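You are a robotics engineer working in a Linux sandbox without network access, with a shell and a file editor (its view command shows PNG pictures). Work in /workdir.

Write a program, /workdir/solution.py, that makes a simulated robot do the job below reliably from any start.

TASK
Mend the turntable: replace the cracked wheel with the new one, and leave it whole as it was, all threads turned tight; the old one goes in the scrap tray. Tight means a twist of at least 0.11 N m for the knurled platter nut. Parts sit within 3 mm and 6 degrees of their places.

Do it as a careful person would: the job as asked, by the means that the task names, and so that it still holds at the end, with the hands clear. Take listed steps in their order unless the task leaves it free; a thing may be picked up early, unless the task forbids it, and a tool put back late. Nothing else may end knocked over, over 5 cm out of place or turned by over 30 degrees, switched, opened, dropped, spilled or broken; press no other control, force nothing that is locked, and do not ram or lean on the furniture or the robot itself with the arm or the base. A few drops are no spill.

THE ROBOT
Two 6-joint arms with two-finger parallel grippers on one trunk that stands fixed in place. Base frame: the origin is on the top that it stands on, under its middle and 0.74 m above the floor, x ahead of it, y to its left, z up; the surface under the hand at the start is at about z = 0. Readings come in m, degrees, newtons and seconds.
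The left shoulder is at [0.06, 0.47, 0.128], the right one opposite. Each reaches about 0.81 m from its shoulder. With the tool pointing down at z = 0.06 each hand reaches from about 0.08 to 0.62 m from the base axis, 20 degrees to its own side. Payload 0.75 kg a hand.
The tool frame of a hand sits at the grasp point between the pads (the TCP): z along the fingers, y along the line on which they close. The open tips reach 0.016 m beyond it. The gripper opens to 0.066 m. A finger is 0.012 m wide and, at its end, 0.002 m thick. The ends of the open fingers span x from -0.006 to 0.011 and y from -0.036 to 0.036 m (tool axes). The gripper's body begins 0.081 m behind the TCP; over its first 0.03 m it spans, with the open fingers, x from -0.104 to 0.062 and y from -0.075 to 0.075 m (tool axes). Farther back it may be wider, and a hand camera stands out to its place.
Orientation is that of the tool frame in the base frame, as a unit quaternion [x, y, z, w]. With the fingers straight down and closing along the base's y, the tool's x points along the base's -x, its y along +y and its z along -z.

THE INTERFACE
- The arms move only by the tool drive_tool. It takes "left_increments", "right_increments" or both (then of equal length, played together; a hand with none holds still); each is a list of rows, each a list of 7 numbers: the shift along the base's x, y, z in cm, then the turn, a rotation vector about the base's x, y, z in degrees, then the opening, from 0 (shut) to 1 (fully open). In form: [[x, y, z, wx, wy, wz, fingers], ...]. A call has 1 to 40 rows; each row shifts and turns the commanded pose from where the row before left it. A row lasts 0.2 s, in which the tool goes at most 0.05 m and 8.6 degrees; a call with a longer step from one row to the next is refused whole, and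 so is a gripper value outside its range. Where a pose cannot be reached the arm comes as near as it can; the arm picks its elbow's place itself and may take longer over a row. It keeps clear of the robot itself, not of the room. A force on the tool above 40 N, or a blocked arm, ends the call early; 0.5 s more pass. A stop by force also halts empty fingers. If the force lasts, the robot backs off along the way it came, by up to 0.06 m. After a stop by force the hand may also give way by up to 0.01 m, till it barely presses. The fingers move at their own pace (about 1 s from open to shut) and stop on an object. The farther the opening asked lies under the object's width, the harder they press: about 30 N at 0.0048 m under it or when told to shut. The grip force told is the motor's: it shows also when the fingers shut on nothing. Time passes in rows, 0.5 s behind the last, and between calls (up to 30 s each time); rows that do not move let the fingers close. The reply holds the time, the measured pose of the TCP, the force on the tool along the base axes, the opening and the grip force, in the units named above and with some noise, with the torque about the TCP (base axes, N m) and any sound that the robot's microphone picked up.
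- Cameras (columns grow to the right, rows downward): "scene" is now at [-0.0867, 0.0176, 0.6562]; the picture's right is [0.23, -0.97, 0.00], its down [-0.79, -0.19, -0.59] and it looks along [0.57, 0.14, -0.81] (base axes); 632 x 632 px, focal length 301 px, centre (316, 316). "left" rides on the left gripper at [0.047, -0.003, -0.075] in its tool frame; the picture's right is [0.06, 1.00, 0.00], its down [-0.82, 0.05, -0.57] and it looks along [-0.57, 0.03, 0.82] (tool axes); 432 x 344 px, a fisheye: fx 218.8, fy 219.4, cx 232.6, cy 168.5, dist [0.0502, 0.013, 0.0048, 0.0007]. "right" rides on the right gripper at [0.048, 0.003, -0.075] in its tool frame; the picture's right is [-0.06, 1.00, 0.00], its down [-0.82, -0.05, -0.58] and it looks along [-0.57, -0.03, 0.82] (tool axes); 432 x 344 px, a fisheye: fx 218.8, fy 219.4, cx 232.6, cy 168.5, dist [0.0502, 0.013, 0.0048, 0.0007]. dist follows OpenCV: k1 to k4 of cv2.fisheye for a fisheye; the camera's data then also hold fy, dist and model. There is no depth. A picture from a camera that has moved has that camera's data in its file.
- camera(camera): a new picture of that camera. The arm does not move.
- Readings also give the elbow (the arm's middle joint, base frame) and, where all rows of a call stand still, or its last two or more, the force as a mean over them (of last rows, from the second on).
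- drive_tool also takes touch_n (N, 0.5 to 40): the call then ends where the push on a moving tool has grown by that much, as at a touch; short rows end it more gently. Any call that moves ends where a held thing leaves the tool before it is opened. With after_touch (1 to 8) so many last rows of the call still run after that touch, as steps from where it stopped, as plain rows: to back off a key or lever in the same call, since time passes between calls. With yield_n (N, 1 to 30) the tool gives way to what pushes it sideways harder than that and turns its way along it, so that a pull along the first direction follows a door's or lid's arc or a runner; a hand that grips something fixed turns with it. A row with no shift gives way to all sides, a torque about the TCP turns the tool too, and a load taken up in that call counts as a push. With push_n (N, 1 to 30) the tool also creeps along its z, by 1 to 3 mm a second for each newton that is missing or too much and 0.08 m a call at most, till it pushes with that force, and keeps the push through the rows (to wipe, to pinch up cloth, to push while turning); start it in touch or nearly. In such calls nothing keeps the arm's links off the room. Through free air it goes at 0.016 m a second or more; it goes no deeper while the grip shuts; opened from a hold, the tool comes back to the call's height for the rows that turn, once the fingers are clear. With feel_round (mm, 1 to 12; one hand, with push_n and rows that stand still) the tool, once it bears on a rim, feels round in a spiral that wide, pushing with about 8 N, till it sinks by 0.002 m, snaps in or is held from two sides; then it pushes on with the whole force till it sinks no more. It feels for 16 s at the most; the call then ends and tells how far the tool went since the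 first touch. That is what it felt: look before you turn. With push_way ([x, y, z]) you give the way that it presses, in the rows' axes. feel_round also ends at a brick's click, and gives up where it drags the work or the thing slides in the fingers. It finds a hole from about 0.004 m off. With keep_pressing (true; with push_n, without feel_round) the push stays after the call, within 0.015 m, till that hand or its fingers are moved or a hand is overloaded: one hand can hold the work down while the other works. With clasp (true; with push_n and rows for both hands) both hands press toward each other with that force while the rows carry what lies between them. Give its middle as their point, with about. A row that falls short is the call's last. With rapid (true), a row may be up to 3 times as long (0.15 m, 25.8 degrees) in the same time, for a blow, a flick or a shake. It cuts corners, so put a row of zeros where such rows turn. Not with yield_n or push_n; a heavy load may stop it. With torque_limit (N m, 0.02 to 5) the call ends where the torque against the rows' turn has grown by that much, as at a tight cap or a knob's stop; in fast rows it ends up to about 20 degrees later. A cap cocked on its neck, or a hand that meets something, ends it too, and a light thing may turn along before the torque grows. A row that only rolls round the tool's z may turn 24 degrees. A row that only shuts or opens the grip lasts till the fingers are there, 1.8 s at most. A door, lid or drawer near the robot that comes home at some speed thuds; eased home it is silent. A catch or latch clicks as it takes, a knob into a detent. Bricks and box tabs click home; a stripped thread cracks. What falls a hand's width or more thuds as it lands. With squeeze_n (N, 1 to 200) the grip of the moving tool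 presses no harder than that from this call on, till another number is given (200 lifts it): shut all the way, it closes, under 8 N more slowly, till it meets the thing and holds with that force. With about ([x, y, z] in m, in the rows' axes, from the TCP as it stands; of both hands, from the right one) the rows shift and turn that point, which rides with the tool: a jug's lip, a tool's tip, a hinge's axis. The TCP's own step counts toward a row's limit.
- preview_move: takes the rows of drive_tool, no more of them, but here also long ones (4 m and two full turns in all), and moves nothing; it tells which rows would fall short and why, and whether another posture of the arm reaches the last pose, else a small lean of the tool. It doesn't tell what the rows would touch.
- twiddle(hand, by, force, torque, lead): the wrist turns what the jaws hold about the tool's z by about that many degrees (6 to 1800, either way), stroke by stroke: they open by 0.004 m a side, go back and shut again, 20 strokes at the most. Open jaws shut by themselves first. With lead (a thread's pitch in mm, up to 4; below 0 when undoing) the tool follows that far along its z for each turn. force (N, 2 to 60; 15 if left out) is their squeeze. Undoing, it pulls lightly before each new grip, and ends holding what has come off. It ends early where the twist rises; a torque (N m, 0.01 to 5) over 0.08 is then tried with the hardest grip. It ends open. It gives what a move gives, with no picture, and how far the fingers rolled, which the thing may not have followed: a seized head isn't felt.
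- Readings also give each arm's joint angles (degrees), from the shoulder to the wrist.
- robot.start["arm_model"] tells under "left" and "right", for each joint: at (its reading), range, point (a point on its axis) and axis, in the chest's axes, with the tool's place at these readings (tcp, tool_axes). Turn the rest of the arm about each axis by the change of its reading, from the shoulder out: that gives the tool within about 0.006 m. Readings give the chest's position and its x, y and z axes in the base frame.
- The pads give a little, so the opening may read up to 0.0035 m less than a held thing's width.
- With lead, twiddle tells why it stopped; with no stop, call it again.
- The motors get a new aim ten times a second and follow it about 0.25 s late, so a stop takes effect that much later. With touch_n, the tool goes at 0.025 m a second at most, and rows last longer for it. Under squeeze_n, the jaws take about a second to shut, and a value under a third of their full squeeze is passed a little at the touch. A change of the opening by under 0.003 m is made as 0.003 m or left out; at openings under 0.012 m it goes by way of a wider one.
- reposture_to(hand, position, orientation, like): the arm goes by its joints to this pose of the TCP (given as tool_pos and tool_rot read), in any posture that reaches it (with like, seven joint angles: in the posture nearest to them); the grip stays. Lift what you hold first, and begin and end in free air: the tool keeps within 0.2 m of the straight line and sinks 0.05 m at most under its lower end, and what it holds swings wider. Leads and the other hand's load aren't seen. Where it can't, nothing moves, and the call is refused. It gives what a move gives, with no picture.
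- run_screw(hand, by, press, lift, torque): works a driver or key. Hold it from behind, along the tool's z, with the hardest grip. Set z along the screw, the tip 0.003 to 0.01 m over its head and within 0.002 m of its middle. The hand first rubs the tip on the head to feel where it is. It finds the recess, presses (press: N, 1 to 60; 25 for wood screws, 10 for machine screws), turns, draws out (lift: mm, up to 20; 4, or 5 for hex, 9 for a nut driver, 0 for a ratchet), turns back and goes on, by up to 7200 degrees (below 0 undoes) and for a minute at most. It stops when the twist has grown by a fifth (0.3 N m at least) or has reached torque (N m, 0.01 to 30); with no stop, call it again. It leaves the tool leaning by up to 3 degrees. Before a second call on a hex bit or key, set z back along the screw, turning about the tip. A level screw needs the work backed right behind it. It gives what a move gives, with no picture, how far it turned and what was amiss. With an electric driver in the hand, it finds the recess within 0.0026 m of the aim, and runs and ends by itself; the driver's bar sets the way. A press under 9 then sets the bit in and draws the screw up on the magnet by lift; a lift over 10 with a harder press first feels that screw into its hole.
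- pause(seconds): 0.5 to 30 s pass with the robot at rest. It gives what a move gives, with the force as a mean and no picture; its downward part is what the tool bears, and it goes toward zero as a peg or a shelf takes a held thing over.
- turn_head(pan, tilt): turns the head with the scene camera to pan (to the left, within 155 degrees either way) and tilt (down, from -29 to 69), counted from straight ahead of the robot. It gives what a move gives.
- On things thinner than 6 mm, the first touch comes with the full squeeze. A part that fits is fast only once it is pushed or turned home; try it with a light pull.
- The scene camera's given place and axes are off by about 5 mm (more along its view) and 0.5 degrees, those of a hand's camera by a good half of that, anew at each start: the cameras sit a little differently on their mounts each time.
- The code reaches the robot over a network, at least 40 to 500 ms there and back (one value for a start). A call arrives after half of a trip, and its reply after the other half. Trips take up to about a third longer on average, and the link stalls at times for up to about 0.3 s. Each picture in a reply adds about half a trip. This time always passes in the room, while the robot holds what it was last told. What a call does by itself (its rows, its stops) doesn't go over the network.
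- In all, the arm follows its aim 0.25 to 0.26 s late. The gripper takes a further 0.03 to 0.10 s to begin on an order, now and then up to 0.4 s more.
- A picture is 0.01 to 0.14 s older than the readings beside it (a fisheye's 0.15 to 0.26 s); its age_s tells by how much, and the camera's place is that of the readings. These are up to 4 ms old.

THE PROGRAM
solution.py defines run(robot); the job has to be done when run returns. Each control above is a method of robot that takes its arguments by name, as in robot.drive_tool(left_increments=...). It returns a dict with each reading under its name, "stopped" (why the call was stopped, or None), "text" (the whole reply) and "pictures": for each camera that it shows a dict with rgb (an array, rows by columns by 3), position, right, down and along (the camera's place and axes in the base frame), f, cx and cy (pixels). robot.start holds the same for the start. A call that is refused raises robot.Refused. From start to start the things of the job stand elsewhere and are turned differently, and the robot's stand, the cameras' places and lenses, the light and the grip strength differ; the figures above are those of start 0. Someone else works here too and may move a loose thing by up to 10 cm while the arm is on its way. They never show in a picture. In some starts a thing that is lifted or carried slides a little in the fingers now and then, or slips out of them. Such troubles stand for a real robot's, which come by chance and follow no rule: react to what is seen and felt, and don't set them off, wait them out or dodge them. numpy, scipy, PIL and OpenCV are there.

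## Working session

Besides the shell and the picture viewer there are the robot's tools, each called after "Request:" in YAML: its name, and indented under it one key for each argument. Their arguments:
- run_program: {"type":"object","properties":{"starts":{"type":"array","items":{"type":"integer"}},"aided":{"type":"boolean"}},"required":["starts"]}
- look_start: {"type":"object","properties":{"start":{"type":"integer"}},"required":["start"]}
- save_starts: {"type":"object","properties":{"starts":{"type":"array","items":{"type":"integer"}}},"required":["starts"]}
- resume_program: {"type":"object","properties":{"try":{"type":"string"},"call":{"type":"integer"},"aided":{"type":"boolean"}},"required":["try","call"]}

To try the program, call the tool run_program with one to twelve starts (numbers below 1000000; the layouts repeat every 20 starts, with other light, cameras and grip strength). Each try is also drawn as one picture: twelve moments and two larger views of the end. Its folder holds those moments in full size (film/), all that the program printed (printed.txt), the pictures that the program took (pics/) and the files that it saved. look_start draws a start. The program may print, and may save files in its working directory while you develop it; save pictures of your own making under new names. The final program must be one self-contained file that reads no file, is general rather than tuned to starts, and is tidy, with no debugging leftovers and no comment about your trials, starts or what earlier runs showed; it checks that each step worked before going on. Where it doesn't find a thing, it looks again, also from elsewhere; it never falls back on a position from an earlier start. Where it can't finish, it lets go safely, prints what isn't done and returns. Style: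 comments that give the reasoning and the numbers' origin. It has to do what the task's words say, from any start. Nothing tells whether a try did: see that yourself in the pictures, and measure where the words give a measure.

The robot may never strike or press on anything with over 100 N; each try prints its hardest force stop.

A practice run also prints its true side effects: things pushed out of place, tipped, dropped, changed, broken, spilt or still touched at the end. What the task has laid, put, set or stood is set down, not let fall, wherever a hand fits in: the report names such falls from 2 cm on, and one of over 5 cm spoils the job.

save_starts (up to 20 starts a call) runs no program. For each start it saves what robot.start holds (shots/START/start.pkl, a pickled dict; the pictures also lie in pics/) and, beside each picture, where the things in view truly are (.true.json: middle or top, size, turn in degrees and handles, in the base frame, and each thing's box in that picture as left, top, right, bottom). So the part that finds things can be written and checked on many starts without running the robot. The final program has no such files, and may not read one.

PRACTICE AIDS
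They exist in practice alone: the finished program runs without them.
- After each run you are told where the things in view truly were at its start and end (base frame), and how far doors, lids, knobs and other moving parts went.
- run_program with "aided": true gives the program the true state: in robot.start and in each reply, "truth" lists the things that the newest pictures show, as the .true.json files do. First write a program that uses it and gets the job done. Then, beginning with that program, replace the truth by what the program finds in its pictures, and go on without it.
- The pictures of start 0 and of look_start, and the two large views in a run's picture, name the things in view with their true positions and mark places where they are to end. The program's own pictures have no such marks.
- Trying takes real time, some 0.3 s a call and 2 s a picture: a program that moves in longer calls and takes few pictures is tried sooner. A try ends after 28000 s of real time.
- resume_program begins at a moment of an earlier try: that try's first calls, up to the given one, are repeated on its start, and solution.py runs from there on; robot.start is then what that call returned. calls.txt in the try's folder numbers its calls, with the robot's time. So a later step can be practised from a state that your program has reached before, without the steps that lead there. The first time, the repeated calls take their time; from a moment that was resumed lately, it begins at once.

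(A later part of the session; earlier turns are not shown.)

```bash
cd /workdir && cat src/f_job.py src/z_debug.py
```

```text
# ----------------------------------------------------------------------------------------- the job

# The hand as a body of revolution: radius, and height above the fingertips.
HAND_PROFILE = [(0.045, 0.0), (0.065, 0.035), (0.085, 0.065), (0.12, 0.082)]
STROKE = 162  # the wrist's roll to either side; its end stops are at 175
STROKE_TURNS = 2 * STROKE / 360
# From over these points a hand's camera covers all that the arms can reach.
LOOKOUTS = [np.array([x, y, 0.0]) for y in (0.05, 0.30, 0.55, -0.20, -0.45) for x in (0.15, 0.32)]


class Job:
    def __init__(self, robot):
        self.robot = robot
        self.left, self.right = self.hands = Hand(robot, "left"), Hand(robot, "right")
        self.gains = self.bench = None
        self.turns = 0.0  # how far the nut has been turned back on

    def other(self, hand):
        return self.right if hand is self.left else self.left

    def nearer(self, spot):
        return min(self.hands, key=lambda hand: hand.reach(spot))

    def hand_for(self, spot, wanted):
        return wanted if wanted.reach(spot) < wanted.EASY_REACH else self.nearer(spot)

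    # ---- moving about

    def travel(self, hand, position, yaw):
        """Go to a pose, passing 2 cm over whatever lies on the way."""
        here, stops = hand.position, []
        if norm((position - here)[:2]) > 0.02 or abs(wrap(yaw - hand.yaw)) > 10:
            profile = HAND_PROFILE + ([(hand.held.radius + 0.02, -hand.held.tips)] if hand.held else [])
            tops = [top - above for distance, top in self.bench.obstacles(np.linspace(here, position, 60))
                    for radius, above in profile if distance.min() < radius]
            z = max(max(tops, default=0.0) + TIPS + 0.02, position[2] + 0.02)
            if here[2] < z - 0.003:
                stops.append((at_height(here, z), hand.yaw, hand.lean))
            if z > position[2] + 0.025:
                stops.append((at_height(position, z), yaw, 0.0))
        hand.arrive(*stops, (position, yaw, 0.0), speed=0.10 if hand.held else 0.18)

    def withdraw(self, hand):
        """Lift a hand and take it to the side, ahead of its shoulder."""
        rest = hand.shoulder + [0.25, 0.0, 0.10]
        if norm(hand.position - rest) > 0.03:
            lift = [(at_height(hand.position, 0.18), hand.yaw, hand.lean)] if hand.position[2] < 0.17 else []
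            hand.go(*lift, (rest, 0.0, 0.0), speed=0.2)

    def overlook(self, spot):
        """Bring the nearer empty hand to where its camera has a spot in full view, and return that hand."""
        hand = min(self.hands, key=lambda hand: (hand.held is not None, hand.reach(spot)))
        self.withdraw(self.other(hand))
        if hand.held is None:
            hand.open(FULL_OPENING)
        out = toward(hand.azimuth(spot))
        position = at_height(hand.shoulder + np.clip(hand.reach(spot) - 0.04, 0.2, 0.54) * out, 0.19)
        self.travel(hand, position, self.bench.best_yaw(hand, NEW_WHEEL, position))
        return hand

    # ---- looking

    def overview(self):
        """A picture of the scene with the arms out of the way."""
        for hand in self.hands:
            self.withdraw(hand)
        data = self.robot.camera(camera="scene")["pictures"]["scene"]
        if self.gains is None:
            self.gains = colour_gains(Picture(data))
        return Picture(data, self.gains)

    def see_case(self, hand):
        """Look at the case, and put the hand's idea of its own pose right by it. Returns the picture."""
        bench, picture = self.bench, hand.look()
        past_held = deepcopy(picture)
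        if hand.held:
            body = [rim(on_axis(z), hand.held.radius + 0.002, None).points for z in (0, hand.held.height)]
            pixels = picture.pixels(place(hand.hold, np.concatenate(body)), hand.mount)
            past_held.cover(cv2.convexHull(pixels.astype(np.float32)))
        camera = inverse(bench.case) @ picture.camera
        top = next((part for part in (PLATTER, OLD_WHEEL, NEW_WHEEL) if part in bench.seated), None)
        tilt = 0.7 + np.sqrt(hand.doubt[3, 3])
        # A narrow search is not led astray by other edges; a wide one bridges the arm's first errors.
        narrow, wide = (fit_outlines([(past_held, case_outlines(top))], camera, (0.008,) * 3 + (tilt, tilt, 3),
                                     reaches, camera[:3, 3]) for reaches in ((8, 5, 3, 2), (32, 20, 12, 7, 4, 2)))
        fit = wide if wide.points > 1.2 * narrow.points else narrow
        if fit.points < 45 or fit.share < 0.3:
            raise Trouble("the turntable is not where it was")
        seen = bench.case @ fit.camera @ inverse(hand.mount)
        hand.learn(seen)
        # Arm and scene camera agree within 2 cm; anything beyond that is the case's own move.
        shift = hand.shift + seen[:3, 3] - hand.position
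        hand.shift = at_height(np.clip(shift, -0.02, 0.02), shift[2])
        bench.case[:3, 3] += hand.shift - shift
        picture.camera = bench.case @ fit.camera
        return picture

    def see_part(self, hand, part, spot):
        """Look for a part that is not held, at a spot or within 20 cm of it. Returns where it stands, or None."""
        bench = self.bench
        if part in bench.seated:
            self.see_case(hand)
            return bench.spot(part)
        picture = hand.look()
        bench.forget(part)
        hints = bench.hints(picture, part, spot - 0.2, spot + 0.2, 0.004 if part is PLATTER else 0.0015)
        for guess, _ in sorted(hints, key=lambda hint: norm(hint[0] - spot)):
            seen = fit_part(picture, part, pose(guess), (0.005, 0.005, 0.004, 1, 1, 0.01), (10, 6, 4, 2, 2))
            if seen is not None:
                hand.shift[2] += guess[2] - seen[2, 3]  # the part's size in the picture gives the hand's height
                bench.loose[part] = at_height(seen[:3, 3], guess[2])
                break
        return bench.spot(part)

    def see_held(self, hand, picture):
        """Measure how the part lies in the fingers, since it may slide. Returns whether it lies square."""
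        part = hand.held
        if hand.width < part.width / 2:
            raise Trouble(f"the {part.name} has slipped out of the fingers")
        tool = picture.camera @ inverse(hand.mount)
        seen = fit_part(picture, part, tool @ hand.hold, (0.002, 0.001, 0.002, 1, 2, 0.01), (12, 7, 4, 2, 2))
        if seen is None:
            return False
        seen = inverse(tool) @ seen
        hand.hold[:3, 3] = seen[:3, 3]
        return seen[2, 2] < -np.cos(np.radians(5))

    def see_tray(self, hand):
        picture = hand.look()
        fit = fit_outlines([(picture, tray_outlines)], inverse(self.bench.tray) @ picture.camera,
                           (0.015, 0.015, 0.002, 0.5, 0.5, 6), (36, 20, 10, 5, 2))
        if fit.points < 35:
            self.bench.tray = None
            raise Trouble("the tray is not where it was")
        self.bench.tray = upright(picture.camera @ inverse(fit.camera))

    def scene_hints(self, picture, part):
        """The places where a picture of the scene may show a part, the likeliest first."""
        hints = self.bench.hints(picture, part, WORK_LOW, WORK_HIGH, 0.004 if part is PLATTER else 0.002)
        return [spot for spot, _ in sorted(hints, key=lambda hint: -hint[1])]

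    def locate(self, part):
        """Where a part stands. A lost one is sought where the scene camera hints at it, then everywhere."""
        if self.bench.spot(part) is None:
            for spot in self.scene_hints(self.overview(), part)[:3] + LOOKOUTS:
                if self.see_part(self.overlook(spot), part, at_height(spot, 0)) is not None:
                    break
            else:
                raise Trouble(f"the {part.name} is nowhere in sight")
        return self.bench.spot(part)

    def locate_tray(self):
        bench, lookouts = self.bench, iter(LOOKOUTS)
        if bench.tray is None:
            bench.tray = find_tray(self.overview(), bench.case)
        while bench.tray is None:
            spot = next(lookouts, None)
            if spot is None:
                raise Trouble("the tray is nowhere in sight")
            bench.tray = find_tray(self.overlook(spot).look(), bench.case)
        return bench.tray[:3, 3]

    # ---- handling

    def grip_point(self, part, spot, yaw):
        """The tool's position for taking a part: 2 mm aside puts it on the middle of the pads.

        The nut is turned, so it has to be on the wrist's axis.
        """
        return spot + (part.tips + TIPS) * UP + (0.0 if part is NUT else 0.002) * toward(yaw)

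    def seat_yaw(self, part):
        """At the pin the fingers keep clear of the motor's shaft, and the camera has motor and spindle in view."""
        azimuth = self.left.azimuth(self.bench.seat(part))
        if part in (NUT, PLATTER):
            return azimuth
        return azimuth + np.clip(wrap(heading(-self.bench.case[:3, 1]) - azimuth), -STROKE, STROKE)

    def reach_round(self, hand, part, yaw=None):
        """Bring the open fingers round a part, looking as they come nearer. Returns where it stands."""
        def see():
            seen = self.see_part(hand, part, spot)
            if seen is None or (hand.lean_for(seen) > 8 and self.nearer(seen) is not hand):
                raise Trouble(f"the {part.name} is not where it was")
            return seen

        hand.open(part.width + ROOM)
        over = (part.height - part.tips + 0.012) * UP
        spot, free_yaw = self.bench.spot(part), yaw is None
        for look in range(7):
            if free_yaw and (look == 0 or norm((spot - hand.position)[:2]) > 0.02):
                yaw = self.bench.best_yaw(hand, part, self.grip_point(part, spot, 0))
            self.travel(hand, self.grip_point(part, spot, yaw) + over + (0.015 * UP if look == 0 else 0), yaw)
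            spot = see()
            aim = self.grip_point(part, spot, yaw)
            tilt = norm(turn_vector(hand.tool[:3, :3] @ hand.stance(aim, yaw)[:3, :3].T)[:2])
            if norm((aim - hand.position)[:2]) < 0.003 and tilt < 1 + 0.5 * look:
                break
        hand.creep(aim + 0.004 * UP)
        spot = see()
        if norm((self.grip_point(part, spot, yaw) - hand.position)[:2]) > 0.007:
            raise Trouble(f"the {part.name} is not between the fingers")
        hand.creep(self.grip_point(part, spot, yaw), within=0.0008)
        return spot

    def grip(self, hand, part, spot, squeeze=200):
        hand.open(0, squeeze_n=squeeze)
        if abs(hand.width - part.width + 0.0015) > 0.003:  # the pads give by 0 to 3.5 mm
            raise Trouble(f"the fingers missed the {part.name}")
        hand.held, hand.hold = part, inverse(hand.tool) @ pose(spot)
        hand.hold[1, 3] = 0.0  # the fingers centre it

    def take(self, hand, part):
        self.withdraw(self.other(hand))
        seated = part in self.bench.seated
        self.grip(hand, part, self.reach_round(hand, part, self.seat_yaw(part) if seated else None))
        self.bench.forget(part)
        hand.rise(0.012 + part.depth * seated)

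    def fetch(self, hand, part):
        """Get a part squarely into a hand. If it is too far or lies askew, it is set down and taken anew."""
        for _ in range(3):
            if all(h.held is not part for h in self.hands):
                self.take(self.hand_for(self.locate(part), hand), part)
            holder = hand if hand.held is part else self.other(hand)
            if self.see_held(holder, holder.look()) and holder is hand:
                return
            between_arms = at_height(self.left.shoulder + self.right.shoulder, 0) / 2 + [0.2, 0, 0]
            near = hand.position if holder is hand else between_arms
            self.set_down(holder, self.bench.free_spot(part, {hand, holder}, near))
        raise Trouble(f"the {part.name} does not lie square in the fingers")

    def over(self, hand, spot, yaw):
        """The tool's position that puts the held part on a spot."""
        near = abs(wrap(yaw - hand.yaw)) < 5 and norm((spot - hand.position)[:2]) < 0.02
        return spot - (hand.tool if near else hand.stance(spot + TIPS * UP, yaw))[:3, :3] @ hand.hold[:3, 3]

    def let_go(self, hand):
        part = hand.held
        hand.relax()
        hand.open(part.width + ROOM)
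        hand.held = None
        hand.rise(part.height - part.tips + 0.015)
        hand.anchor()

    def set_down(self, hand, spot, yaw=None):
        part = hand.held
        self.withdraw(self.other(hand))
        if yaw is None:
            yaw = self.bench.best_yaw(hand, part, self.grip_point(part, spot, 0))
        aim = self.over(hand, spot, yaw)
        self.travel(hand, aim + 0.010 * UP, yaw)
        if not hand.press(aim - 0.015 * UP):
            raise Trouble(f"nothing takes the {part.name}'s weight")
        self.bench.loose[part] = at_height(place(hand.tool, hand.hold[:3, 3]), spot[2])
        self.let_go(hand)

    def park(self, part, near):
        """Set a part down out of the way, where the left hand finds it again."""
        self.fetch(self.left, part)
        self.set_down(self.left, self.bench.free_spot(part, [self.left], near))

    def proud(self):
        """How far the part in the left hand stands above its seat."""
        return place(self.left.tool, self.left.hold[:3, 3])[2] - self.left.held.seat[2]

    def slide_on(self, roll=0):
        """Line the left hand's part up with its pin, and lower it till something stops it."""
        hand, part = self.left, self.left.held
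        yaw = self.seat_yaw(part) + roll

        def aim(above):
            return self.over(hand, self.bench.seat(part) + above * UP, yaw)

        def look():
            # The platter hides the case from the camera; the cap does not show against the brass wheel.
            picture = hand.look() if part is PLATTER else self.see_case(hand)
            if part is not CAP and not self.see_held(hand, picture):
                raise Trouble(f"the {part.name} has turned in the fingers")

        self.withdraw(self.right)
        for _ in range(5):
            self.travel(hand, aim(part.depth + 0.015), yaw)
            look()
            if norm((aim(0) - hand.position)[:2]) < 0.002:
                break
        hand.creep(aim(part.depth + 0.005), within=0.0008)
        look()
        hand.creep(aim(part.depth + 0.001), within=0.0005)
        hand.press(aim(-0.008))

    # ---- the steps

    def prepare(self):
        """Find the things, and each camera's place on its hand."""
        # The head first looks a little to the left, where the arms leave most in view.
        for pan, tilt in ((10, 56), (35, 50), (-20, 50)):
            self.robot.turn_head(pan=pan, tilt=tilt)
            picture = self.overview()
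            case = find_case(picture)
            if case is not None:
                break
        else:
            raise Trouble("the turntable is not in sight")
        self.bench = Bench(picture, case)
        for spot in self.scene_hints(picture, NEW_WHEEL)[:1]:
< truncated lines 309-321 >
...4):
            hand.roll_to(-STROKE)
            self.grip(hand, NUT, spot)
            hand.roll_to(STROKE)
            spot = spot + STROKE_TURNS * PITCH * UP
            hand.hold = inverse(hand.tool) @ pose(spot)
            if (stroke + 1) * STROKE_TURNS > THREAD_TURNS and hand.pull(5):
                return self.bench.forget(NUT)
            hand.open(NUT.width + 0.010)
            hand.held = None
        raise Trouble("the nut does not come off")

    def remove_nut(self):
        if NUT in self.bench.seated:
            self.unscrew()
        self.park(NUT, (self.bench.seat(NUT) + self.left.shoulder + [0.25, 0, 0]) / 2)

    def remove_platter(self):
        self.park(PLATTER, self.left.shoulder + [0.28, 0.0, 0.0])

    def brace_pose(self, back, up):
        """A pose of the right hand with its fingertips near the place where it holds the case down."""
        hand, case = self.right, self.bench.case
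        side = np.clip(wrap(heading(hand.shoulder - self.bench.seat(CAP)) - heading(case[:3, 0])), -12, 40)
        tip = place(case, PIN + DECK_Z * UP + 0.115 * toward(side))
        yaw = hand.azimuth(tip)
        lean = max(33.0, hand.lean_for(tip + 0.01 * UP))
        return tip - hand.stance(tip, yaw, lean)[:3, :3] @ [0.008, 0, TIPS] - back * toward(yaw) + up * UP, yaw, lean

    def pull_cap_braced(self):
        """Pull the cap with up to 28 N, more than the case's weight holds: the right hand presses it down."""
        left, right, middle = self.left, self.right, self.bench.case[:3, 3]
        self.withdraw(left)
        yaw = right.azimuth(middle)
        self.travel(right, middle - 0.13 * toward(yaw) + 0.19 * UP, yaw)
        self.see_case(right)
        right.go(self.brace_pose(0.07, 0.06))
        right.open(0)
        # The left hand's slim side, with the camera, faces the right hand.
        self.grip(left, CAP, self.reach_round(left, CAP, right.azimuth(self.bench.seat(CAP))))
        right.go(self.brace_pose(0.02, 0.05), self.brace_pose(0.0, 0.03), self.brace_pose(0.0, 0.008), speed=0.08)
        if not right.press(self.brace_pose(0.0, -0.015)[0]):
            raise Trouble("the right hand does not meet the deck")
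        right.bear_down(22)
        freed = left.pull(28)
        if freed:
            self.bench.forget(CAP)
        right.relax()
        right.go(self.brace_pose(0.0, 0.03), self.brace_pose(0.02, 0.05), self.brace_pose(0.07, 0.07), speed=0.08)
        self.withdraw(right)
        if not freed:
            raise Trouble("the cap does not come off")

    def remove_cap(self):
        hand = self.left
        if CAP in self.bench.seated:
            self.grip(hand, CAP, self.reach_round(hand, CAP, self.seat_yaw(CAP)))
            if not hand.pull(10):  # the case begins to tip at about 18 N
                self.let_go(hand)
                self.pull_cap_braced()
            self.bench.forget(CAP)
        self.park(CAP, place(self.bench.case, [-0.085, 0.05, 0.0]))

    def scrap_wheel(self):
        bench = self.bench
        hand = self.hand_for(self.locate_tray(), self.left)
        self.fetch(hand, OLD_WHEEL)
        self.withdraw(self.other(hand))
        # The fingers open along the tray's length.
        yaw = min(heading(bench.tray[:3, 1]) + np.array([0, 180]),
                  key=lambda yaw: abs(wrap(yaw - hand.azimuth(bench.tray[:3, 3]))))
        self.travel(hand, bench.tray[:3, 3] + 0.09 * UP, yaw)
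        self.see_tray(hand)
        self.set_down(hand, at_height(bench.tray[:3, 3], TRAY_FLOOR_Z), yaw)
        spot = self.see_part(hand, OLD_WHEEL, bench.spot(OLD_WHEEL))
        if spot is None or beyond_box(spot, bench.tray, TRAY_HALF) > -OLD_WHEEL.radius:
            raise Trouble("the cracked wheel is not in the tray")

    def fit_loosely(self, part):
        """Put the part in the left hand on its pin, and let go of it."""
        self.slide_on()
        for _ in range(3):  # the platter may catch on the spindle's tip, on its shoulder and on the wheel
            if self.proud() > 0.002:
                self.left.feel(0.003, 8)
        if abs(self.proud()) > 0.003:
            raise Trouble(f"the {part.name} does not go down its pin")
        self.bench.seated.append(part)
        self.let_go(self.left)

    def fit_wheel(self):
        self.fetch(self.left, NEW_WHEEL)
        self.fit_loosely(NEW_WHEEL)

    def fit_cap(self):
        hand = self.left
        self.fetch(hand, CAP)
        hand.sounds = ""
        self.slide_on()
        if "snap" not in hand.sounds:
            hand.feel(0.002, 26)
        # The spiral presses only lightly, and does not notice if the cap is on its pin from the start.
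        for _ in range(8):
            if "snap" not in hand.sounds and hand.force[2] < 30:
                hand.strain(32)
        if "snap" not in hand.sounds:
            raise Trouble("the cap does not snap on")
        self.bench.seated.append(CAP)
        self.let_go(hand)

    def fit_platter(self):
        """The platter hides the case from the camera, so the empty hand first learns its way to the spindle."""
        hand = self.left
        if hand.held is PLATTER:
            self.remove_platter()
        spot = self.bench.seat(PLATTER) + (PLATTER.depth + 0.015) * UP
        for _ in range(2):
            self.travel(hand, self.grip_point(PLATTER, spot, self.seat_yaw(PLATTER)), self.seat_yaw(PLATTER))
            self.see_case(hand)
        shift = hand.shift.copy()
        self.fetch(hand, PLATTER)
        hand.shift = shift
        self.fit_loosely(PLATTER)

    def start_nut(self):
        """Press the nut lightly on the spindle and give it one stroke; it must then bear a light pull."""
        hand = self.left
        self.fetch(hand, NUT)
        self.slide_on(STROKE)
        hand.roll_to(-STROKE)
        if hand.pull(5):
            raise Trouble("the nut does not take the thread")
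        self.bench.seated.append(NUT)
        self.turns = STROKE_TURNS
        self.let_go(hand)

    def tighten_nut(self):
        """Run the nut down in long strokes; the last part of a turn is left to the robot, which feels the twist."""
        hand = self.left
        spot = self.reach_round(hand, NUT, self.seat_yaw(NUT))
        hand.relax()
        while self.turns + STROKE_TURNS < THREAD_TURNS - 0.3:
            hand.roll_to(STROKE)
            self.grip(hand, NUT, spot, squeeze=10)  # so the pads slip before the thread comes to harm
            self.turns += STROKE_TURNS
            hand.roll_to(-STROKE)
            hand.open(NUT.width + 0.010, squeeze_n=200)
            hand.held = None
        hand.roll_to(0)
        why = hand.twiddle(720, 0.16)
        hand.open(NUT.width + ROOM)
        hand.rise(0.03)
        hand.anchor()

    def steps(self):
        return [self.prepare, self.remove_nut, self.remove_platter, self.remove_cap, self.scrap_wheel,
                self.fit_wheel, self.fit_cap, self.fit_platter, self.start_nut, self.tighten_nut]

    def recover(self):
        """After a trouble: let go of what is fast on the case, note what was lost, draw back and look again."""
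        for hand in self.hands:
            hand.relax()
            part = hand.held
            if part is not None and (part in self.bench.seated or hand.width < part.width - 0.005):
                hand.held = None
            if hand.held is None:
                hand.open(min(hand.width + ROOM, FULL_OPENING))
        for hand in (self.right, self.left):
            self.withdraw(hand)
            hand.anchor()
        picture = self.overview()
        if self.bench is not None:
            case = find_case(picture, self.bench.case)
            self.bench.case = self.bench.case if case is None else case


import pickle, base64, traceback, os
np.set_printoptions(precision=2, suppress=True, linewidth=220)
PARTS = {p.name: p for p in (NUT, PLATTER, CAP, OLD_WHEEL, NEW_WHEEL)}
TRACE = open('trace.txt', 'w')
def note(*a):
    print(*a, file=TRACE, flush=True)
class Proxy:
    def __init__(s, robot, n):
        s.robot, s.n, s.start, s.Refused, s.job, s.truth, s.last = robot, n, robot.start, robot.Refused, None, {}, robot.start
    def __getattr__(s, name):
        def f(**kw):
            r = getattr(s.robot, name)(**kw); s.n += 1
            who = [x.name for x in traceback.extract_stack()[:-1] if x.name not in ('play', 'call', 'drive', 'run', 'w', '<module>', '_run_code', 'see', 'look')][-3:]
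            if name == 'camera':
                note(f"{s.n:4d} cam {kw['camera']} {'/'.join(who)}")
                for t in r.get('truth', []):
                    if 'centre' in t:
                        v = (tuple(t['centre']), t.get('yaw'), t.get('tilt'))
                        if s.truth.get(t['name']) != v: note('        TRUTH', t['name'], *v)
                        s.truth[t['name']] = v
                return r
            if 'time' not in r:
                note(f'{s.n:4d}', name, r['text']); return r
            s.last = r
            if 'heard' in r['text']: note('        HEARD', repr(r.get('heard')))
            k = 'right' if 'right_increments' in kw or kw.get('hand') == 'right' else 'left'
            ex = [l[:420] for l in r['text'].split('\n') if l and not l.startswith(('left', 'right', 'chest', 'head', 'time'))]
            o = {a: b for a, b in kw.items() if 'increments' not in a and name != 'reposture_to'}
            note(f"{s.n:4d} {r['time']:6.1f} {k[0].upper()} {'/'.join(who)} n={len(kw.get(k + '_increments', []))} p={np.array(r[k+'_tool_pos'])*1000} F={r[k+'_force']} Tz={r[k+'_torque'][2]} w={r[k+'_grip_width']*1000:.1f} q6={r[k+'_joint angles'][6]}", o or '', r['stopped'] or '', ex or '')
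            return r
        return f
def wrap_method(cls, name, after):
    f = getattr(cls, name)
    def w(self, *a, **k):
        r = f(self, *a, **k); after(self, r, *a, **k); return r
    setattr(cls, name, w)
_fit = fit_outlines
FITS = []
def fit_outlines(views, camera, spread, reaches, pivot=(0, 0, 0)):
    r = _fit(views, camera, spread, reaches, pivot)
    note('        fit', r.points, round(r.share, 2), 'moved', (inverse(r.camera) @ np.r_[pivot, 1] - inverse(camera) @ np.r_[pivot, 1])[:3] * 1000, turn_vector(r.camera[:3, :3] @ camera[:3, :3].T))
    p, o = views[-1]; sc = 2
    im = cv2.resize(np.clip(p.rgb[:, :, ::-1], 0, 255).astype(np.uint8), None, fx=sc, fy=sc, interpolation=cv2.INTER_CUBIC)
    for ol in o(r.camera[:3, 3]):
        for u in (p.pixels(ol.points, r.camera) + .5) * sc - .5:
            if np.abs(u).max() < 5000: cv2.circle(im, (int(round(u[0])), int(round(u[1]))), 1, (255, 0, 255), -1)
        for u in (find_edges(p, r.camera, ol, 2)[1] + .5) * sc - .5: cv2.circle(im, (int(round(u[0])), int(round(u[1]))), 1, (0, 255, 0), -1)
    FITS.append(1); cv2.imwrite(f'fit_{PROXY[0].n:04d}_{len(FITS):03d}.jpg', im, [cv2.IMWRITE_JPEG_QUALITY, 80])
    return r
PROXY = []
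LOOKS = {}
wrap_method(Hand, 'look', lambda h, r: LOOKS.__setitem__(PROXY[0].n, dict(side=h.side, camera=r.camera.copy(), mount=h.mount, gains=h.gains, width=h.width, angles=h.angles, hold=h.hold, held=h.held and h.held.name, case=PROXY[0].job.bench.case.copy(), seated=[p.name for p in PROXY[0].job.bench.seated])))
wrap_method(Hand, 'creep', lambda h, r, p, *a, **k: note('        creep miss', (p - h.position) * 1000))
wrap_method(Hand, 'press', lambda h, r, *a, **k: note('        press', r, 'at', h.position * 1000, 'goal', h.tool_at(h.goal)[:3, 3] * 1000))
wrap_method(Hand, 'pull', lambda h, r, *a, **k: note('        pull', r, 'at', h.position * 1000, 'goal', h.tool_at(h.goal)[:3, 3] * 1000))
wrap_method(Job, 'proud', lambda j, r: note('        proud', round(r * 1000, 1)))
wrap_method(Bench, 'free_spot', lambda b, r, p, *a: note('        free_spot', p.name, r * 1000))
def _sc(j, r, h):
    t = inverse(j.bench.case) @ h.tool
    note('        case', j.bench.case[:2, 3] * 1000, round(heading(j.bench.case[:3, 0]), 1), 'tool in case', t[:3, 3] * 1000, 'tilt', np.degrees(t[:2, 2]), 'offs', h.offsets, 'shift', h.shift * 1000)
wrap_method(Job, 'see_case', _sc)
wrap_method(Job, 'see_part', lambda j, r, h, p, s: note('        part', p.name, *(() if r is None else (r * 1000, 'in tool', place(inverse(h.tool), r) * 1000, 'dz', round(h.shift[2] * 1000, 1)))))
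_fp = fit_part
LASTFIT = [None]
def fit_part(picture, *a, **k):
    r = _fp(picture, *a, **k); LASTFIT[0] = None if r is None else inverse(picture.camera) @ r; return r
wrap_method(Job, 'see_held', lambda j, r, h, p: note('        held', r, h.held.name, h.hold[:3, 3] * 1000, 'tilt', None if LASTFIT[0] is None else np.degrees((h.mount @ LASTFIT[0])[:2, 2]), 'off seat', (place(inverse(j.bench.case) @ h.tool, h.hold[:3, 3]) - h.held.seat) * 1000))
def dump(job, i):
    d = dict(i=i, n=job.robot.n, job={k: v for k, v in job.__dict__.items() if k not in ('robot', 'left', 'right', 'hands', 'bench')}, start={k: v for k, v in job.robot.start.items() if k not in ('pictures', 'truth')})
    d['start'].update({k: v for k, v in job.robot.last.items() if k not in ('pictures', 'truth')})
    for h in job.hands:
        d[h.side] = {k: (v.name if k == 'held' and v else v) for k, v in h.__dict__.items() if k not in ('robot', 'chain', 'reply')}
    if job.bench:
        b = d['bench'] = dict(job.bench.__dict__); b['seated'] = [p.name for p in b['seated']]; b['loose'] = {p.name: v for p, v in b['loose'].items()}
        for k in ('bare', 'tall'): b[k] = np.minimum(b[k] * 1000, 255).astype(np.uint8)
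    pickle.dump(d, open(f'state_{i}.pkl', 'wb'))
def run(robot):
    import zlib
    d = pickle.loads(zlib.decompress(base64.b64decode(STATE))) if STATE else None
    P = Proxy(robot, d['n'] if d else 0); PROXY.append(P)
    if d: P.start = d['start']
    job = P.job = Job(P)
    if d:
        job.__dict__.update(d['job'])
        for h in job.hands:
            h.__dict__.update(d[h.side]); h.held = PARTS.get(h.held)
        b = job.bench = Bench.__new__(Bench); b.__dict__.update(d['bench'])
        b.seated = [PARTS[p] for p in b.seated]; b.loose = {PARTS[p]: v for p, v in b.loose.items()}; b.bare = b.bare / 1000; b.tall = b.tall / 1000
    try:
        for i, step in enumerate(job.steps()):
            if d and i < d['i']: continue
            dump(job, i)
            if i >= LAST: break
            note('=====', i, step.__name__, 'call', P.n)
            for attempt in range(TRIES):
                try:
                    if attempt: job.recover()
                    step(); break
                except Trouble as e:
                    note('TROUBLE', e, [x.name for x in traceback.extract_tb(e.__traceback__) if x.name != 'w'][1:]); print('trouble', i, P.n, str(e)[:90])
                    if attempt == TRIES - 1: raise
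        else: dump(job, i + 1)
        extra(job)
        print('END', P.n)
    except Exception as e:
        note(traceback.format_exc()); print('FAILED', repr(e)[:200])
        try:
            P.camera(camera='left'); P.camera(camera='scene')
        except Exception: pass
    pickle.dump(LOOKS, open('looks.pkl', 'wb'))
def extra(job): pass
TRIES = 3
```

```bash
cd /workdir && sed -n 305,325p src/f_job.py; cat dev/build.py dev/tr.sh dev/x_tq.py dev/looks.py dev/load.py; ls runs | tail -30
```

```text
        else:
            raise Trouble("the turntable is not in sight")
        self.bench = Bench(picture, case)
        for spot in self.scene_hints(picture, NEW_WHEEL)[:1]:
            self.bench.loose[NEW_WHEEL] = spot
        for hand in self.hands:
            hand.anchor()
            hand.calibrate()

    def unscrew(self):
        """Turn the nut anticlockwise stroke by stroke, till a light pull lifts it off."""
        hand, yaw = self.left, self.seat_yaw(NUT)
        self.travel(hand, self.bench.seat(NUT) + 0.075 * UP, yaw)
        self.see_case(hand)
        spot = self.reach_round(hand, NUT, yaw)
        hand.relax()
        for stroke in range(14):
            hand.roll_to(-STROKE)
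            self.grip(hand, NUT, spot)
            hand.roll_to(STROKE)
            spot = spot + STROKE_TURNS * PITCH * UP
"""build.py final | build.py [-s state.pkl] [-l last] [-x extra.py]"""
import sys, glob, base64, zlib, argparse, pickle
a=argparse.ArgumentParser(); a.add_argument('mode',nargs='?'); a.add_argument('-s'); a.add_argument('-l',type=int,default=99); a.add_argument('-x'); a=a.parse_args()
src=''.join(open(f).read() for f in sorted(glob.glob('/workdir/src/[a-y]_*.py'))).rstrip()+'\n'
if a.mode!='final':
    st=base64.b64encode(zlib.compress(open(a.s,'rb').read())).decode() if a.s else ''
    src+=open('/workdir/src/z_debug.py').read()+f'STATE={st!r}\nLAST={a.l}\n'+(open(a.x).read() if a.x else '')
    if a.s: print('resume at call',pickle.load(open(a.s,'rb'))['n'])
compile(src,'solution.py','exec'); open('/workdir/solution.py','w').write(src)
#!/bin/bash
# tr.sh run start from to : compact trace between step numbers
sed -n "/===== $3 /,/===== ${4:-99} /p" /workdir/runs/$1_start$2/trace.txt | sed -E 's/_run_code\///; s/ +/ /g; s/\[ /[/g; s/ \]/]/g; s/, /,/g' | cut -c1-${W:-200}
def extra(job):
    """measure the twist: turn on clockwise slowly till 0.1 more, then undo slowly"""
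    h = job.left
    spot = job.reach_round(h, NUT, job.seat_yaw(NUT))
    h.relax()
    h.open(0, squeeze_n=200); h.look()
    def go(step, n):
        for k in range(n):
            h.play([np.r_[0, 0, 0, -h.aim[:3, 2] * step], STILL])
            T = [h.torque[2]]
            for _ in range(3): h.play([STILL]); T.append(h.torque[2])
            aim6 = h.chain.solve(h.aim, h.angles)[5]
            note('TQ', step, k, 'q6', round(h.angles[5], 2), 'lag', round(aim6 - h.angles[5], 2), 'Tz', round(np.mean(T), 3))
    go(1.5, 16); h.look()
    go(-1.5, 30); h.look()
    h.open(0.04); h.rise(0.03)
"""pairs Hand.look records of a run with its picture files"""
import re,glob,pickle,os
def looks(run,G):
    L=pickle.load(open(f'/workdir/runs/{run}/looks.pkl','rb'))
    cams=[(int(m[1]),m[2],m[3]) for m in (re.match(r'\s*(\d+) cam (\w+) (\S*)',l) for l in open(f'/workdir/runs/{run}/trace.txt')) if m]
    files=[f for f in sorted(glob.glob(f'/workdir/runs/{run}/pics/*.png'),key=lambda f:int(os.path.basename(f).split('_')[0])) if not os.path.basename(f).startswith('000_')]
    # align from the end for resumed runs
    for off in range(len(files)-len(cams)+1):
        if all(f.endswith(f'_{c[1]}.png') for f,c in zip(files[off:],cams)) and (off==0 and cams[0][0]<8 or len(files)-len(cams)-off in (0,2)): break
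    out={}
    for (n,side,who),f in zip(cams,files[off:]):
        if n in L:
            d=dict(L[n]); p=G['Picture'](G['loadpic'](f),d['gains']); p.camera=d['camera'].copy()
            np=G['np'];cv2=G['cv2']
            for corners in G['on_fingers'](G['FINGER_COVER'],d['width']):
                border=np.linspace(corners,np.roll(corners,-1,axis=0),6,axis=1).reshape(-1,3)
                border=[np.round(p.pixels(border,d['mount'])).astype(np.int32)]
                cv2.fillPoly(p.clear,border,0); cv2.polylines(p.clear,border,True,0,3)
            d.update(pic=p,file=f,who=who); out[n]=d
    return out
import sys, glob, pickle, json
sys.path.insert(0,'/workdir/dev')
exec(''.join(open(f).read() for f in sorted(glob.glob('/workdir/src/[a-y]_*.py'))))
from mont import mont
np.set_printoptions(precision=2,suppress=True,linewidth=200)
def drawo(pic,cam,outs,sc=2,reach=None,im=None):
    if im is None: im=cv2.resize(np.clip(pic.rgb[:,:,::-1],0,255).astype(np.uint8),None,fx=sc,fy=sc,interpolation=cv2.INTER_CUBIC)
    for o in outs:
        for u in (pic.pixels(o.points,cam)+.5)*sc-.5:
            if np.abs(u).max()<5000: cv2.circle(im,(int(round(u[0])),int(round(u[1]))),1,(255,0,255),-1)
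        if reach:
            for u in (find_edges(pic,cam,o,reach)[1]+.5)*sc-.5: cv2.circle(im,(int(round(u[0])),int(round(u[1]))),1,(0,255,0),-1)
    return im
def loadpic(path):
    d=json.load(open(path.replace('.png','.json'))); d['rgb']=cv2.imread(path)[:,:,::-1].copy(); return d
011_start16
011_start17
011_start5
012_start0
012_start16
012_start17
012_start18
012_start5
012_start8
013_start17
014_start0
014_start16
014_start17
014_start18
014_start3
014_start5
014_start6
014_start8
015_start0
015_start1
015_start10
015_start11
015_start12
015_start14
015_start2
015_start4
015_start6
015_start7
015_start8
015_start9
```

```bash
cd /workdir && W=200 dev/tr.sh 015 14 6 7 | head -150
```

```text
===== 6 fit_cap call 282
 283 481.0 L take/reach_round/open n=1 p=[177.9 210. 101.6] F=[0.5,-0.5,-4.6] Tz=0.02 w=29.6 q6=-127.7 
 284 489.6 L reach_round/travel/arrive n=40 p=[285.1 203.2 115.1] F=[1.1,-0.6,3.2] Tz=0.0 w=29.6 q6=2.5 
 285 490.6 L travel/arrive/creep n=2 p=[282.8 200.5 111.7] F=[0.0,-1.3,3.0] Tz=-0.04 w=29.6 q6=2.3 
 286 491.6 L travel/arrive/creep n=2 p=[283.3 202.2 110.8] F=[0.7,-0.4,2.4] Tz=0.04 w=29.6 q6=2.3 
 creep miss [-0.5 -0.35 1.22]
 287 cam left take/reach_round/see_part
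 TRUTH new wheel (0.187,0.213,0.065) 9.0 0
 fit 36 1.0 moved [-0.21 0.38 0.48] [-0.15 0.23 -0.]
 part cap [292.59 212.82 58.] in tool [0.19 0.18 51.96] dz 0.4
 288 493.6 L take/reach_round/creep n=6 p=[284.8 201.1 81.8] F=[0.8,-1.7,3.2] Tz=0.0 w=29.6 q6=2.3 
 creep miss [0.24 0.4 -0.49]
 289 cam left take/reach_round/see_part
 fit 36 1.0 moved [0.19 0.53 0.99] [0.09 0.06 0.]
 part cap [292.96 213.33 58.] in tool [2.28 0.87 23.5] dz 0.9
 290 494.8 L take/reach_round/creep n=2 p=[286.1 202.4 76.4] F=[-0.2,0.2,2.6] Tz=0.0 w=29.6 q6=2.2 
 creep miss [-0.62 -0.36 0.37]
 291 495.9 L take/grip/open n=1 p=[285.9 201.8 75.7] F=[0.7,-1.8,3.4] Tz=0.0 w=13.1 q6=2.2 {'squeeze_n': 200} 
 292 497.3 L take/rise/go n=4 p=[285. 201.9 88.2] F=[-0.1,-0.7,-4.7] Tz=0.01 w=13.1 q6=2.3 
 293 cam left _run_module_as_main/fit_cap/fetch
 TRUTH wheel cap (0.288,0.208,0.076) 133.0 4
 fit 17 0.85 moved [0.07 0.77 -0.28] [-0.08 0.2 0.]
 held True cap [2.01 0.12 16.76] tilt [0.05 0.46] off seat [-18.68 102.29 2.06]
 294 506.1 L slide_on/travel/arrive n=40 p=[179.5 209.9 120.] F=[1.1,-1.3,2.0] Tz=0.02 w=13.1 q6=-127.6 
 295 507.3 L slide_on/travel/arrive n=3 p=[176.9 209.4 111.] F=[0.3,-0.4,3.0] Tz=0.02 w=13.1 q6=-127.4 
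 296 508.4 L travel/arrive/creep n=2 p=[176.7 209.9 107.2] F=[0.8,-0.3,2.6] Tz=0.01 w=13.1 q6=-127.5 
 297 509.4 L travel/arrive/creep n=2 p=[174.1 208.6 106.5] F=[0.4,0.7,1.0] Tz=0.05 w=13.1 q6=-127.5 
 298 510.4 L travel/arrive/creep n=2 p=[174.6 208.9 106.2] F=[0.5,-0.3,1.6] Tz=0.06 w=13.1 q6=-127.1 
 creep miss [0.46 0.63 0.76]
 299 cam left fit_cap/slide_on/see_case
 TRUTH wheel cap (0.186,0.213,0.094) -14.0 2
 fit 135 0.8 moved [1.52 -0.41 -0.85] [0.33 -0.54 0.08]
 fit 135 0.8 moved [1.53 -0.41 -0.85] [0.33 -0.54 0.08]
 case [220.34 145.32] -102.8 tool in case [-63.78 -49.84 105.3] tilt [-0.07 0.53] offs [0. 0.09 0.08 -2.48 1.17 -1.15] shift [6.23 2.22 0.1]
 300 511.8 L fit_cap/slide_on/creep n=3 p=[175.8 209.5 98.3] F=[0.6,-0.2,2.7] Tz=0.02 w=13.1 q6=-127.1 
 301 512.8 L fit_cap/slide_on/creep n=2 p=[175.8 209. 97.3] F=[0.5,0.6,1.5] Tz=0.03 w=13.1 q6=-127.1 
 creep miss [-0.57 -0.15 0.23]
 302 cam left fit_cap/slide_on/see_case
 TRUTH wheel cap (0.187,0.213,0.085) -14.0 1
 fit 119 0.74 moved [0.28 -0.35 0.03] [0.17 -0.49 0.09]
 fit 119 0.74 moved [0.29 -0.36 0.03] [0.18 -0.49 0.09]
 case [220.34 145.32] -102.8 tool in case [-63.61 -48.77 96.63] tilt [-0.56 0.62] offs [0. 0.09 0.07 -2.42 0.99 -1.12] shift [5.98 2.47 0.15]
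 303 514.0 L fit_cap/slide_on/creep n=2 p=[175.1 207.3 94.4] F=[0.5,-0.4,2.8] Tz=-0.02 w=13.1 q6=-127.1 
 304 515.1 L fit_cap/slide_on/creep n=2 p=[175.3 209.7 91.8] F=[0.7,-1.7,2.7] Tz=-0.01 w=13.1 q6=-127.3 
 creep miss [0.1 -0.48 1.61]
 305 516.1 L fit_cap/slide_on/press n=2 p=[175.2 210.2 90.6] F=[2.4,-2.1,3.0] Tz=0.03 w=13.1 q6=-127.2 
 306 517.0 L fit_cap/slide_on/press n=2 p=[175.3 209.9 88.] F=[-0.8,1.5,1.4] Tz=-0.01 w=13.1 q6=-127.2 
 307 518.0 L fit_cap/slide_on/press n=2 p=[175.3 210. 87.6] F=[-0.4,0.4,3.9] Tz=-0.02 w=13.1 q6=-127.2 
 308 519.0 L fit_cap/slide_on/press n=2 p=[175.5 209.7 87.3] F=[-1.0,0.7,10.9] Tz=-0.01 w=13.0 q6=-127.2 
 press True at [186.47 218.81 86.64] goal [186.48 218.32 83.21]
 309 535.8 L _run_module_as_main/fit_cap/feel n=2 p=[175.5 209.7 87.2] F=[-0.7,5.5,10.0] Tz=0.01 w=13.0 q6=-127.9 {'push_n': 26,'feel_round': 2.0} ['the left tool went since the first touch: [0.0,0.00
 310 537.2 L _run_module_as_main/fit_cap/strain n=4 p=[175. 210.2 86.8] F=[-0.9,1.3,16.4] Tz=0.0 w=13.0 q6=-127.1 
 311 538.6 L _run_module_as_main/fit_cap/strain n=4 p=[175. 209.9 86.1] F=[1.6,-3.3,30.1] Tz=-0.06 w=13.0 q6=-127.3 
TROUBLE the cap does not snap on ['fit_cap']
 312 539.8 L _run_module_as_main/recover/relax n=3 p=[175. 209.9 86.3] F=[-1.4,4.2,-1.0] Tz=-0.06 w=13.0 q6=-126.5 
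 313 541.0 R _run_module_as_main/recover/relax n=3 p=[307.3 -468.9 227.9] F=[3.4,-0.7,1.0] Tz=-0.01 w=56.2 q6=1.5 
 314 542.0 R _run_module_as_main/recover/open n=1 p=[307.4 -468.7 228.1] F=[3.4,1.3,0.6] Tz=0.0 w=65.9 q6=1.4 
 315 542.8 R _run_module_as_main/recover/anchor n=0 p=[306.9 -468.5 228.7] F=[3.0,0.7,1.3] Tz=-0.03 w=65.9 q6=1.4 
 HEARD 'snap,thud'
 316 546.6 L recover/withdraw/go n=40 p=[190.5 241.2 188.2] F=[0.3,0.3,-0.8] Tz=-0.01 w=0.0 q6=-108.8 stopped in row 14 (left hand): the held thing left the tool; the commanded pose is now the measure
TROUBLE stopped in row 14 (left hand): the held thing left the tool; the commanded pose is now the measured one ['recover','withdraw','go','drive']
 317 547.8 L _run_module_as_main/recover/relax n=3 p=[190.5 241.2 188.2] F=[3.0,-6.1,2.7] Tz=0.07 w=0.0 q6=-109.0 
 318 548.8 L _run_module_as_main/recover/open n=1 p=[190.5 241.3 188.2] F=[2.8,-5.5,0.8] Tz=-0.04 w=16.0 q6=-109.0 
 319 550.0 R _run_module_as_main/recover/relax n=3 p=[306.3 -468.1 230.] F=[4.8,-0.4,2.3] Tz=0.02 w=65.9 q6=1.5 
 320 550.7 R _run_module_as_main/recover/open n=1 p=[306.3 -468.1 230.] F=[6.3,-0.1,2.2] Tz=0.03 w=65.9 q6=1.5 
 321 551.5 R _run_module_as_main/recover/anchor n=0 p=[305.8 -468.1 230.1] F=[4.9,0.0,2.7] Tz=-0.01 w=65.9 q6=1.5 
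 322 560.2 L recover/withdraw/go n=40 p=[300.5 450.2 226.7] F=[-3.8,-0.9,-4.2] Tz=0.03 w=16.0 q6=4.5 
 323 561.5 L recover/withdraw/go n=4 p=[306.7 460.3 228.4] F=[-4.4,-0.4,-2.8] Tz=0.03 w=16.0 q6=2.1 
 324 562.4 L _run_module_as_main/recover/anchor n=0 p=[307.4 460.3 225.9] F=[4.2,-0.8,4.0] Tz=0.01 w=16.0 q6=1.9 
 325 cam scene _run_module_as_main/recover/overview
 TRUTH turntable case (0.21,0.184,0.057) -106.0 0
 TRUTH new wheel (0.182,0.257,0.065) 6.0 0
 TRUTH wheel cap (0.182,0.257,0.074) -17.0 0
 fit 126 0.5 moved [-1.36 -3.26 2.2] [-0. -0. 0.48]
 326 cam scene fetch/locate/overview
 327 565.2 L locate/overlook/open n=1 p=[307.4 460.2 224.8] F=[5.2,-0.5,3.1] Tz=0.02 w=65.8 q6=1.7 
 328 568.2 L overlook/travel/arrive n=12 p=[232. 357.8 192.5] F=[0.6,0.2,3.2] Tz=-0.04 w=65.8 q6=2.4 
 329 569.2 L travel/arrive/creep n=2 p=[233.9 357.5 190.3] F=[1.3,0.0,2.8] Tz=-0.02 w=65.8 q6=2.4 
 creep miss [0.08 0.01 0.49]
 330 cam left fetch/locate/see_part
 fit 10 0.28 moved [-3.16 3.6 0.91] [0.01 -0.02 -0.]
 fit 10 0.28 moved [1.88 -2.53 -1.11] [-0.03 0.01 -0.]
 part cap
 331 570.2 L locate/overlook/open n=1 p=[233.9 357.5 190.3] F=[0.6,-0.4,2.7] Tz=0.0 w=65.8 q6=2.4 
 332 573.6 L overlook/travel/arrive n=14 p=[155. 289. 195.4] F=[0.7,-0.5,3.4] Tz=-0.02 w=65.8 q6=2.8 
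 333 574.6 L travel/arrive/creep n=2 p=[155.5 287.7 190.] F=[1.0,-0.8,3.5] Tz=-0.02 w=65.8 q6=2.8 
 creep miss [-0.36 0.74 0.76]
 334 cam left fetch/locate/see_part
 fit 10 0.28 moved [-7.9 -2.03 -1.9] [-0.07 0.06 -0.]
 fit 12 0.33 moved [0.67 -4.25 -2.63] [-0.05 -0.01 -0.]
 part cap
 335 575.6 L locate/overlook/open n=1 p=[155.5 287.7 190.] F=[1.1,0.8,3.1] Tz=-0.01 w=65.8 q6=2.8 
 336 579.6 L overlook/travel/arrive n=17 p=[129.2 82.7 193.8] F=[0.7,-0.3,4.1] Tz=-0.04 w=65.8 q6=1.9 
 337 580.6 L travel/arrive/creep n=2 p=[127.4 81.5 189.4] F=[-0.9,1.5,0.7] Tz=-0.01 w=65.8 q6=1.9 
 creep miss [0.7 -0.06 1.59]
 338 cam left fetch/locate/see_part
 part cap
 339 581.6 L locate/overlook/open n=1 p=[127.4 81.5 189.4] F=[-0.3,1.9,0.6] Tz=-0.01 w=65.8 q6=1.9 
 340 585.2 L overlook/travel/arrive n=15 p=[289.2 75.2 197.7] F=[-0.3,1.8,1.6] Tz=-0.01 w=65.8 q6=1.9 
 341 586.4 L travel/arrive/creep n=3 p=[287.6 74.3 192.5] F=[0.9,-1.2,3.7] Tz=0.01 w=65.8 q6=1.9 
 342 587.4 L travel/arrive/creep n=2 p=[287.1 74.3 190.4] F=[1.2,-0.7,2.8] Tz=0.01 w=65.8 q6=1.9 
 creep miss [0.48 -0.2 0.72]
 343 cam left fetch/locate/see_part
 part cap
 344 588.4 L locate/overlook/open n=1 p=[287.1 74.3 190.4] F=[-0.4,0.1,3.0] Tz=0.03 w=65.8 q6=1.9 
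 345 592.8 L overlook/travel/arrive n=19 p=[141.8 283.2 195.4] F=[-0.1,-0.4,4.0] Tz=-0.06 w=65.8 q6=3.1 
 346 593.8 L travel/arrive/creep n=2 p=[141.4 284.4 190.5] F=[-0.6,-0.1,3.5] Tz=0.0 w=65.8 q6=3.1 
 creep miss [0.27 -0.61 0.23]
 347 cam left fetch/locate/see_part
 fit 9 0.25 moved [-3.63 -5.25 -2.31] [-0. -0.03 -0.]
 fit 11 0.31 moved [0.71 -4.4 -3.07] [0.02 -0.01 0.]
 part cap
 348 594.9 L locate/overlook/open n=1 p=[141.4 284.4 190.5] F=[-0.4,0.3,3.6] Tz=0.01 w=65.8 q6=3.1 
 349 598.3 L overlook/travel/arrive n=14 p=[280.2 310.8 194.8] F=[0.2,1.3,3.2] Tz=-0.02 w=65.8 q6=2.1 
 350 599.3 L travel/arrive/creep n=2 p=[278.7 311.1 190.5] F=[0.5,0.0,3.3] Tz=0.02 w=65.8 q6=2.1 
 creep miss [0.18 -0.65 0.32]
 351 cam left fetch/locate/see_part
 fit 10 0.28 moved [1.24 -2.49 -2.23] [0.2 -0. 0.]
 fit 10 0.28 moved [-4.15 4.43 0.33] [-0.01 0.06 0.]
 part cap
 352 600.3 L locate/overlook/open n=1 p=[278.7 311.1 190.5] F=[0.7,-0.4,3.4] Tz=-0.02 w=65.8 q6=2.1 
 353 606.9 L overlook/travel/arrive n=30 p=[212.1 596.6 194.9] F=[-0.2,0.0,3.5] Tz=0.03 w=65.8 q6=-39.5 
 354 607.9 L travel/arrive/creep n=2 p=[211.5 596.2 189.8] F=[-0.1,-0.2,2.3] Tz=-0.03 w=65.8 q6=-39.4 
 creep miss [0.22 0.33 0.91]
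 355 cam left fetch/locate/see_part
 fit 14 0.64 moved [-4.21 0.77 -2.64] [0.01 -0.06 -0.]
 part cap [273.98 351.66 0.] in tool [-58.28 -252.94 185.74] dz -2.5
 356 609.3 L take/reach_round/open n=1 p=[212. 596.3 188.9] F=[-0.8,-0.8,0.1] Tz=0.01 w=29.8 q6=-39.4 
 357 617.9 L reach_round/travel/arrive n=40 p=[272. 341.3 60.5] F=[1.5,0.4,3.8] Tz=-0.02 w=29.8 q6=72.2 
 358 618.9 L travel/arrive/creep n=2 p=[269.8 343. 56.4] F=[0.0,-0.4,4.0] Tz=0.04 w=29.8 q6=72.4 
 creep miss [-0.01 -0.34 -0.11]
 359 cam left take/reach_round/see_part
 fit 10 0.28 moved [0.1 5.19 0.54] [0.03 -0.01 -0.]
 part cap
TROUBLE the cap is not where it was ['fit_cap','fetch','take','reach_round','see']
Traceback (most recent call last):
 File "solution.py",line 1610,in run
 step(); break
 ~~~~^^
 File "solution.py",line 1433,in fit_cap
 self.fetch(hand,CAP)
 ~~~~~~~~~~^^^^^^^^^^^
 File "solution.py",line 1243,in fetch
 self.take(self.hand_for(self.locate(part),hand),part)
 ~~~~~~~~~^^^^^^^^^^^^^^^^^^^^^^^^^^^^^^^^^^^^^^^^^^^^^^
 File "solution.py",line 1235,in take
 self.grip(hand,part,self.reach_round(hand,part,self.seat_yaw(part) if seated else None))
 ~~~~~~~~~~~~~~~~^^^^^^^^^^^^^^^^^^^^^^^^^^^^^^^^^^^^^^^^^^^^^^^^^^^^^
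 File "solution.py",line 1213,in reach_round
 spot = see()
```

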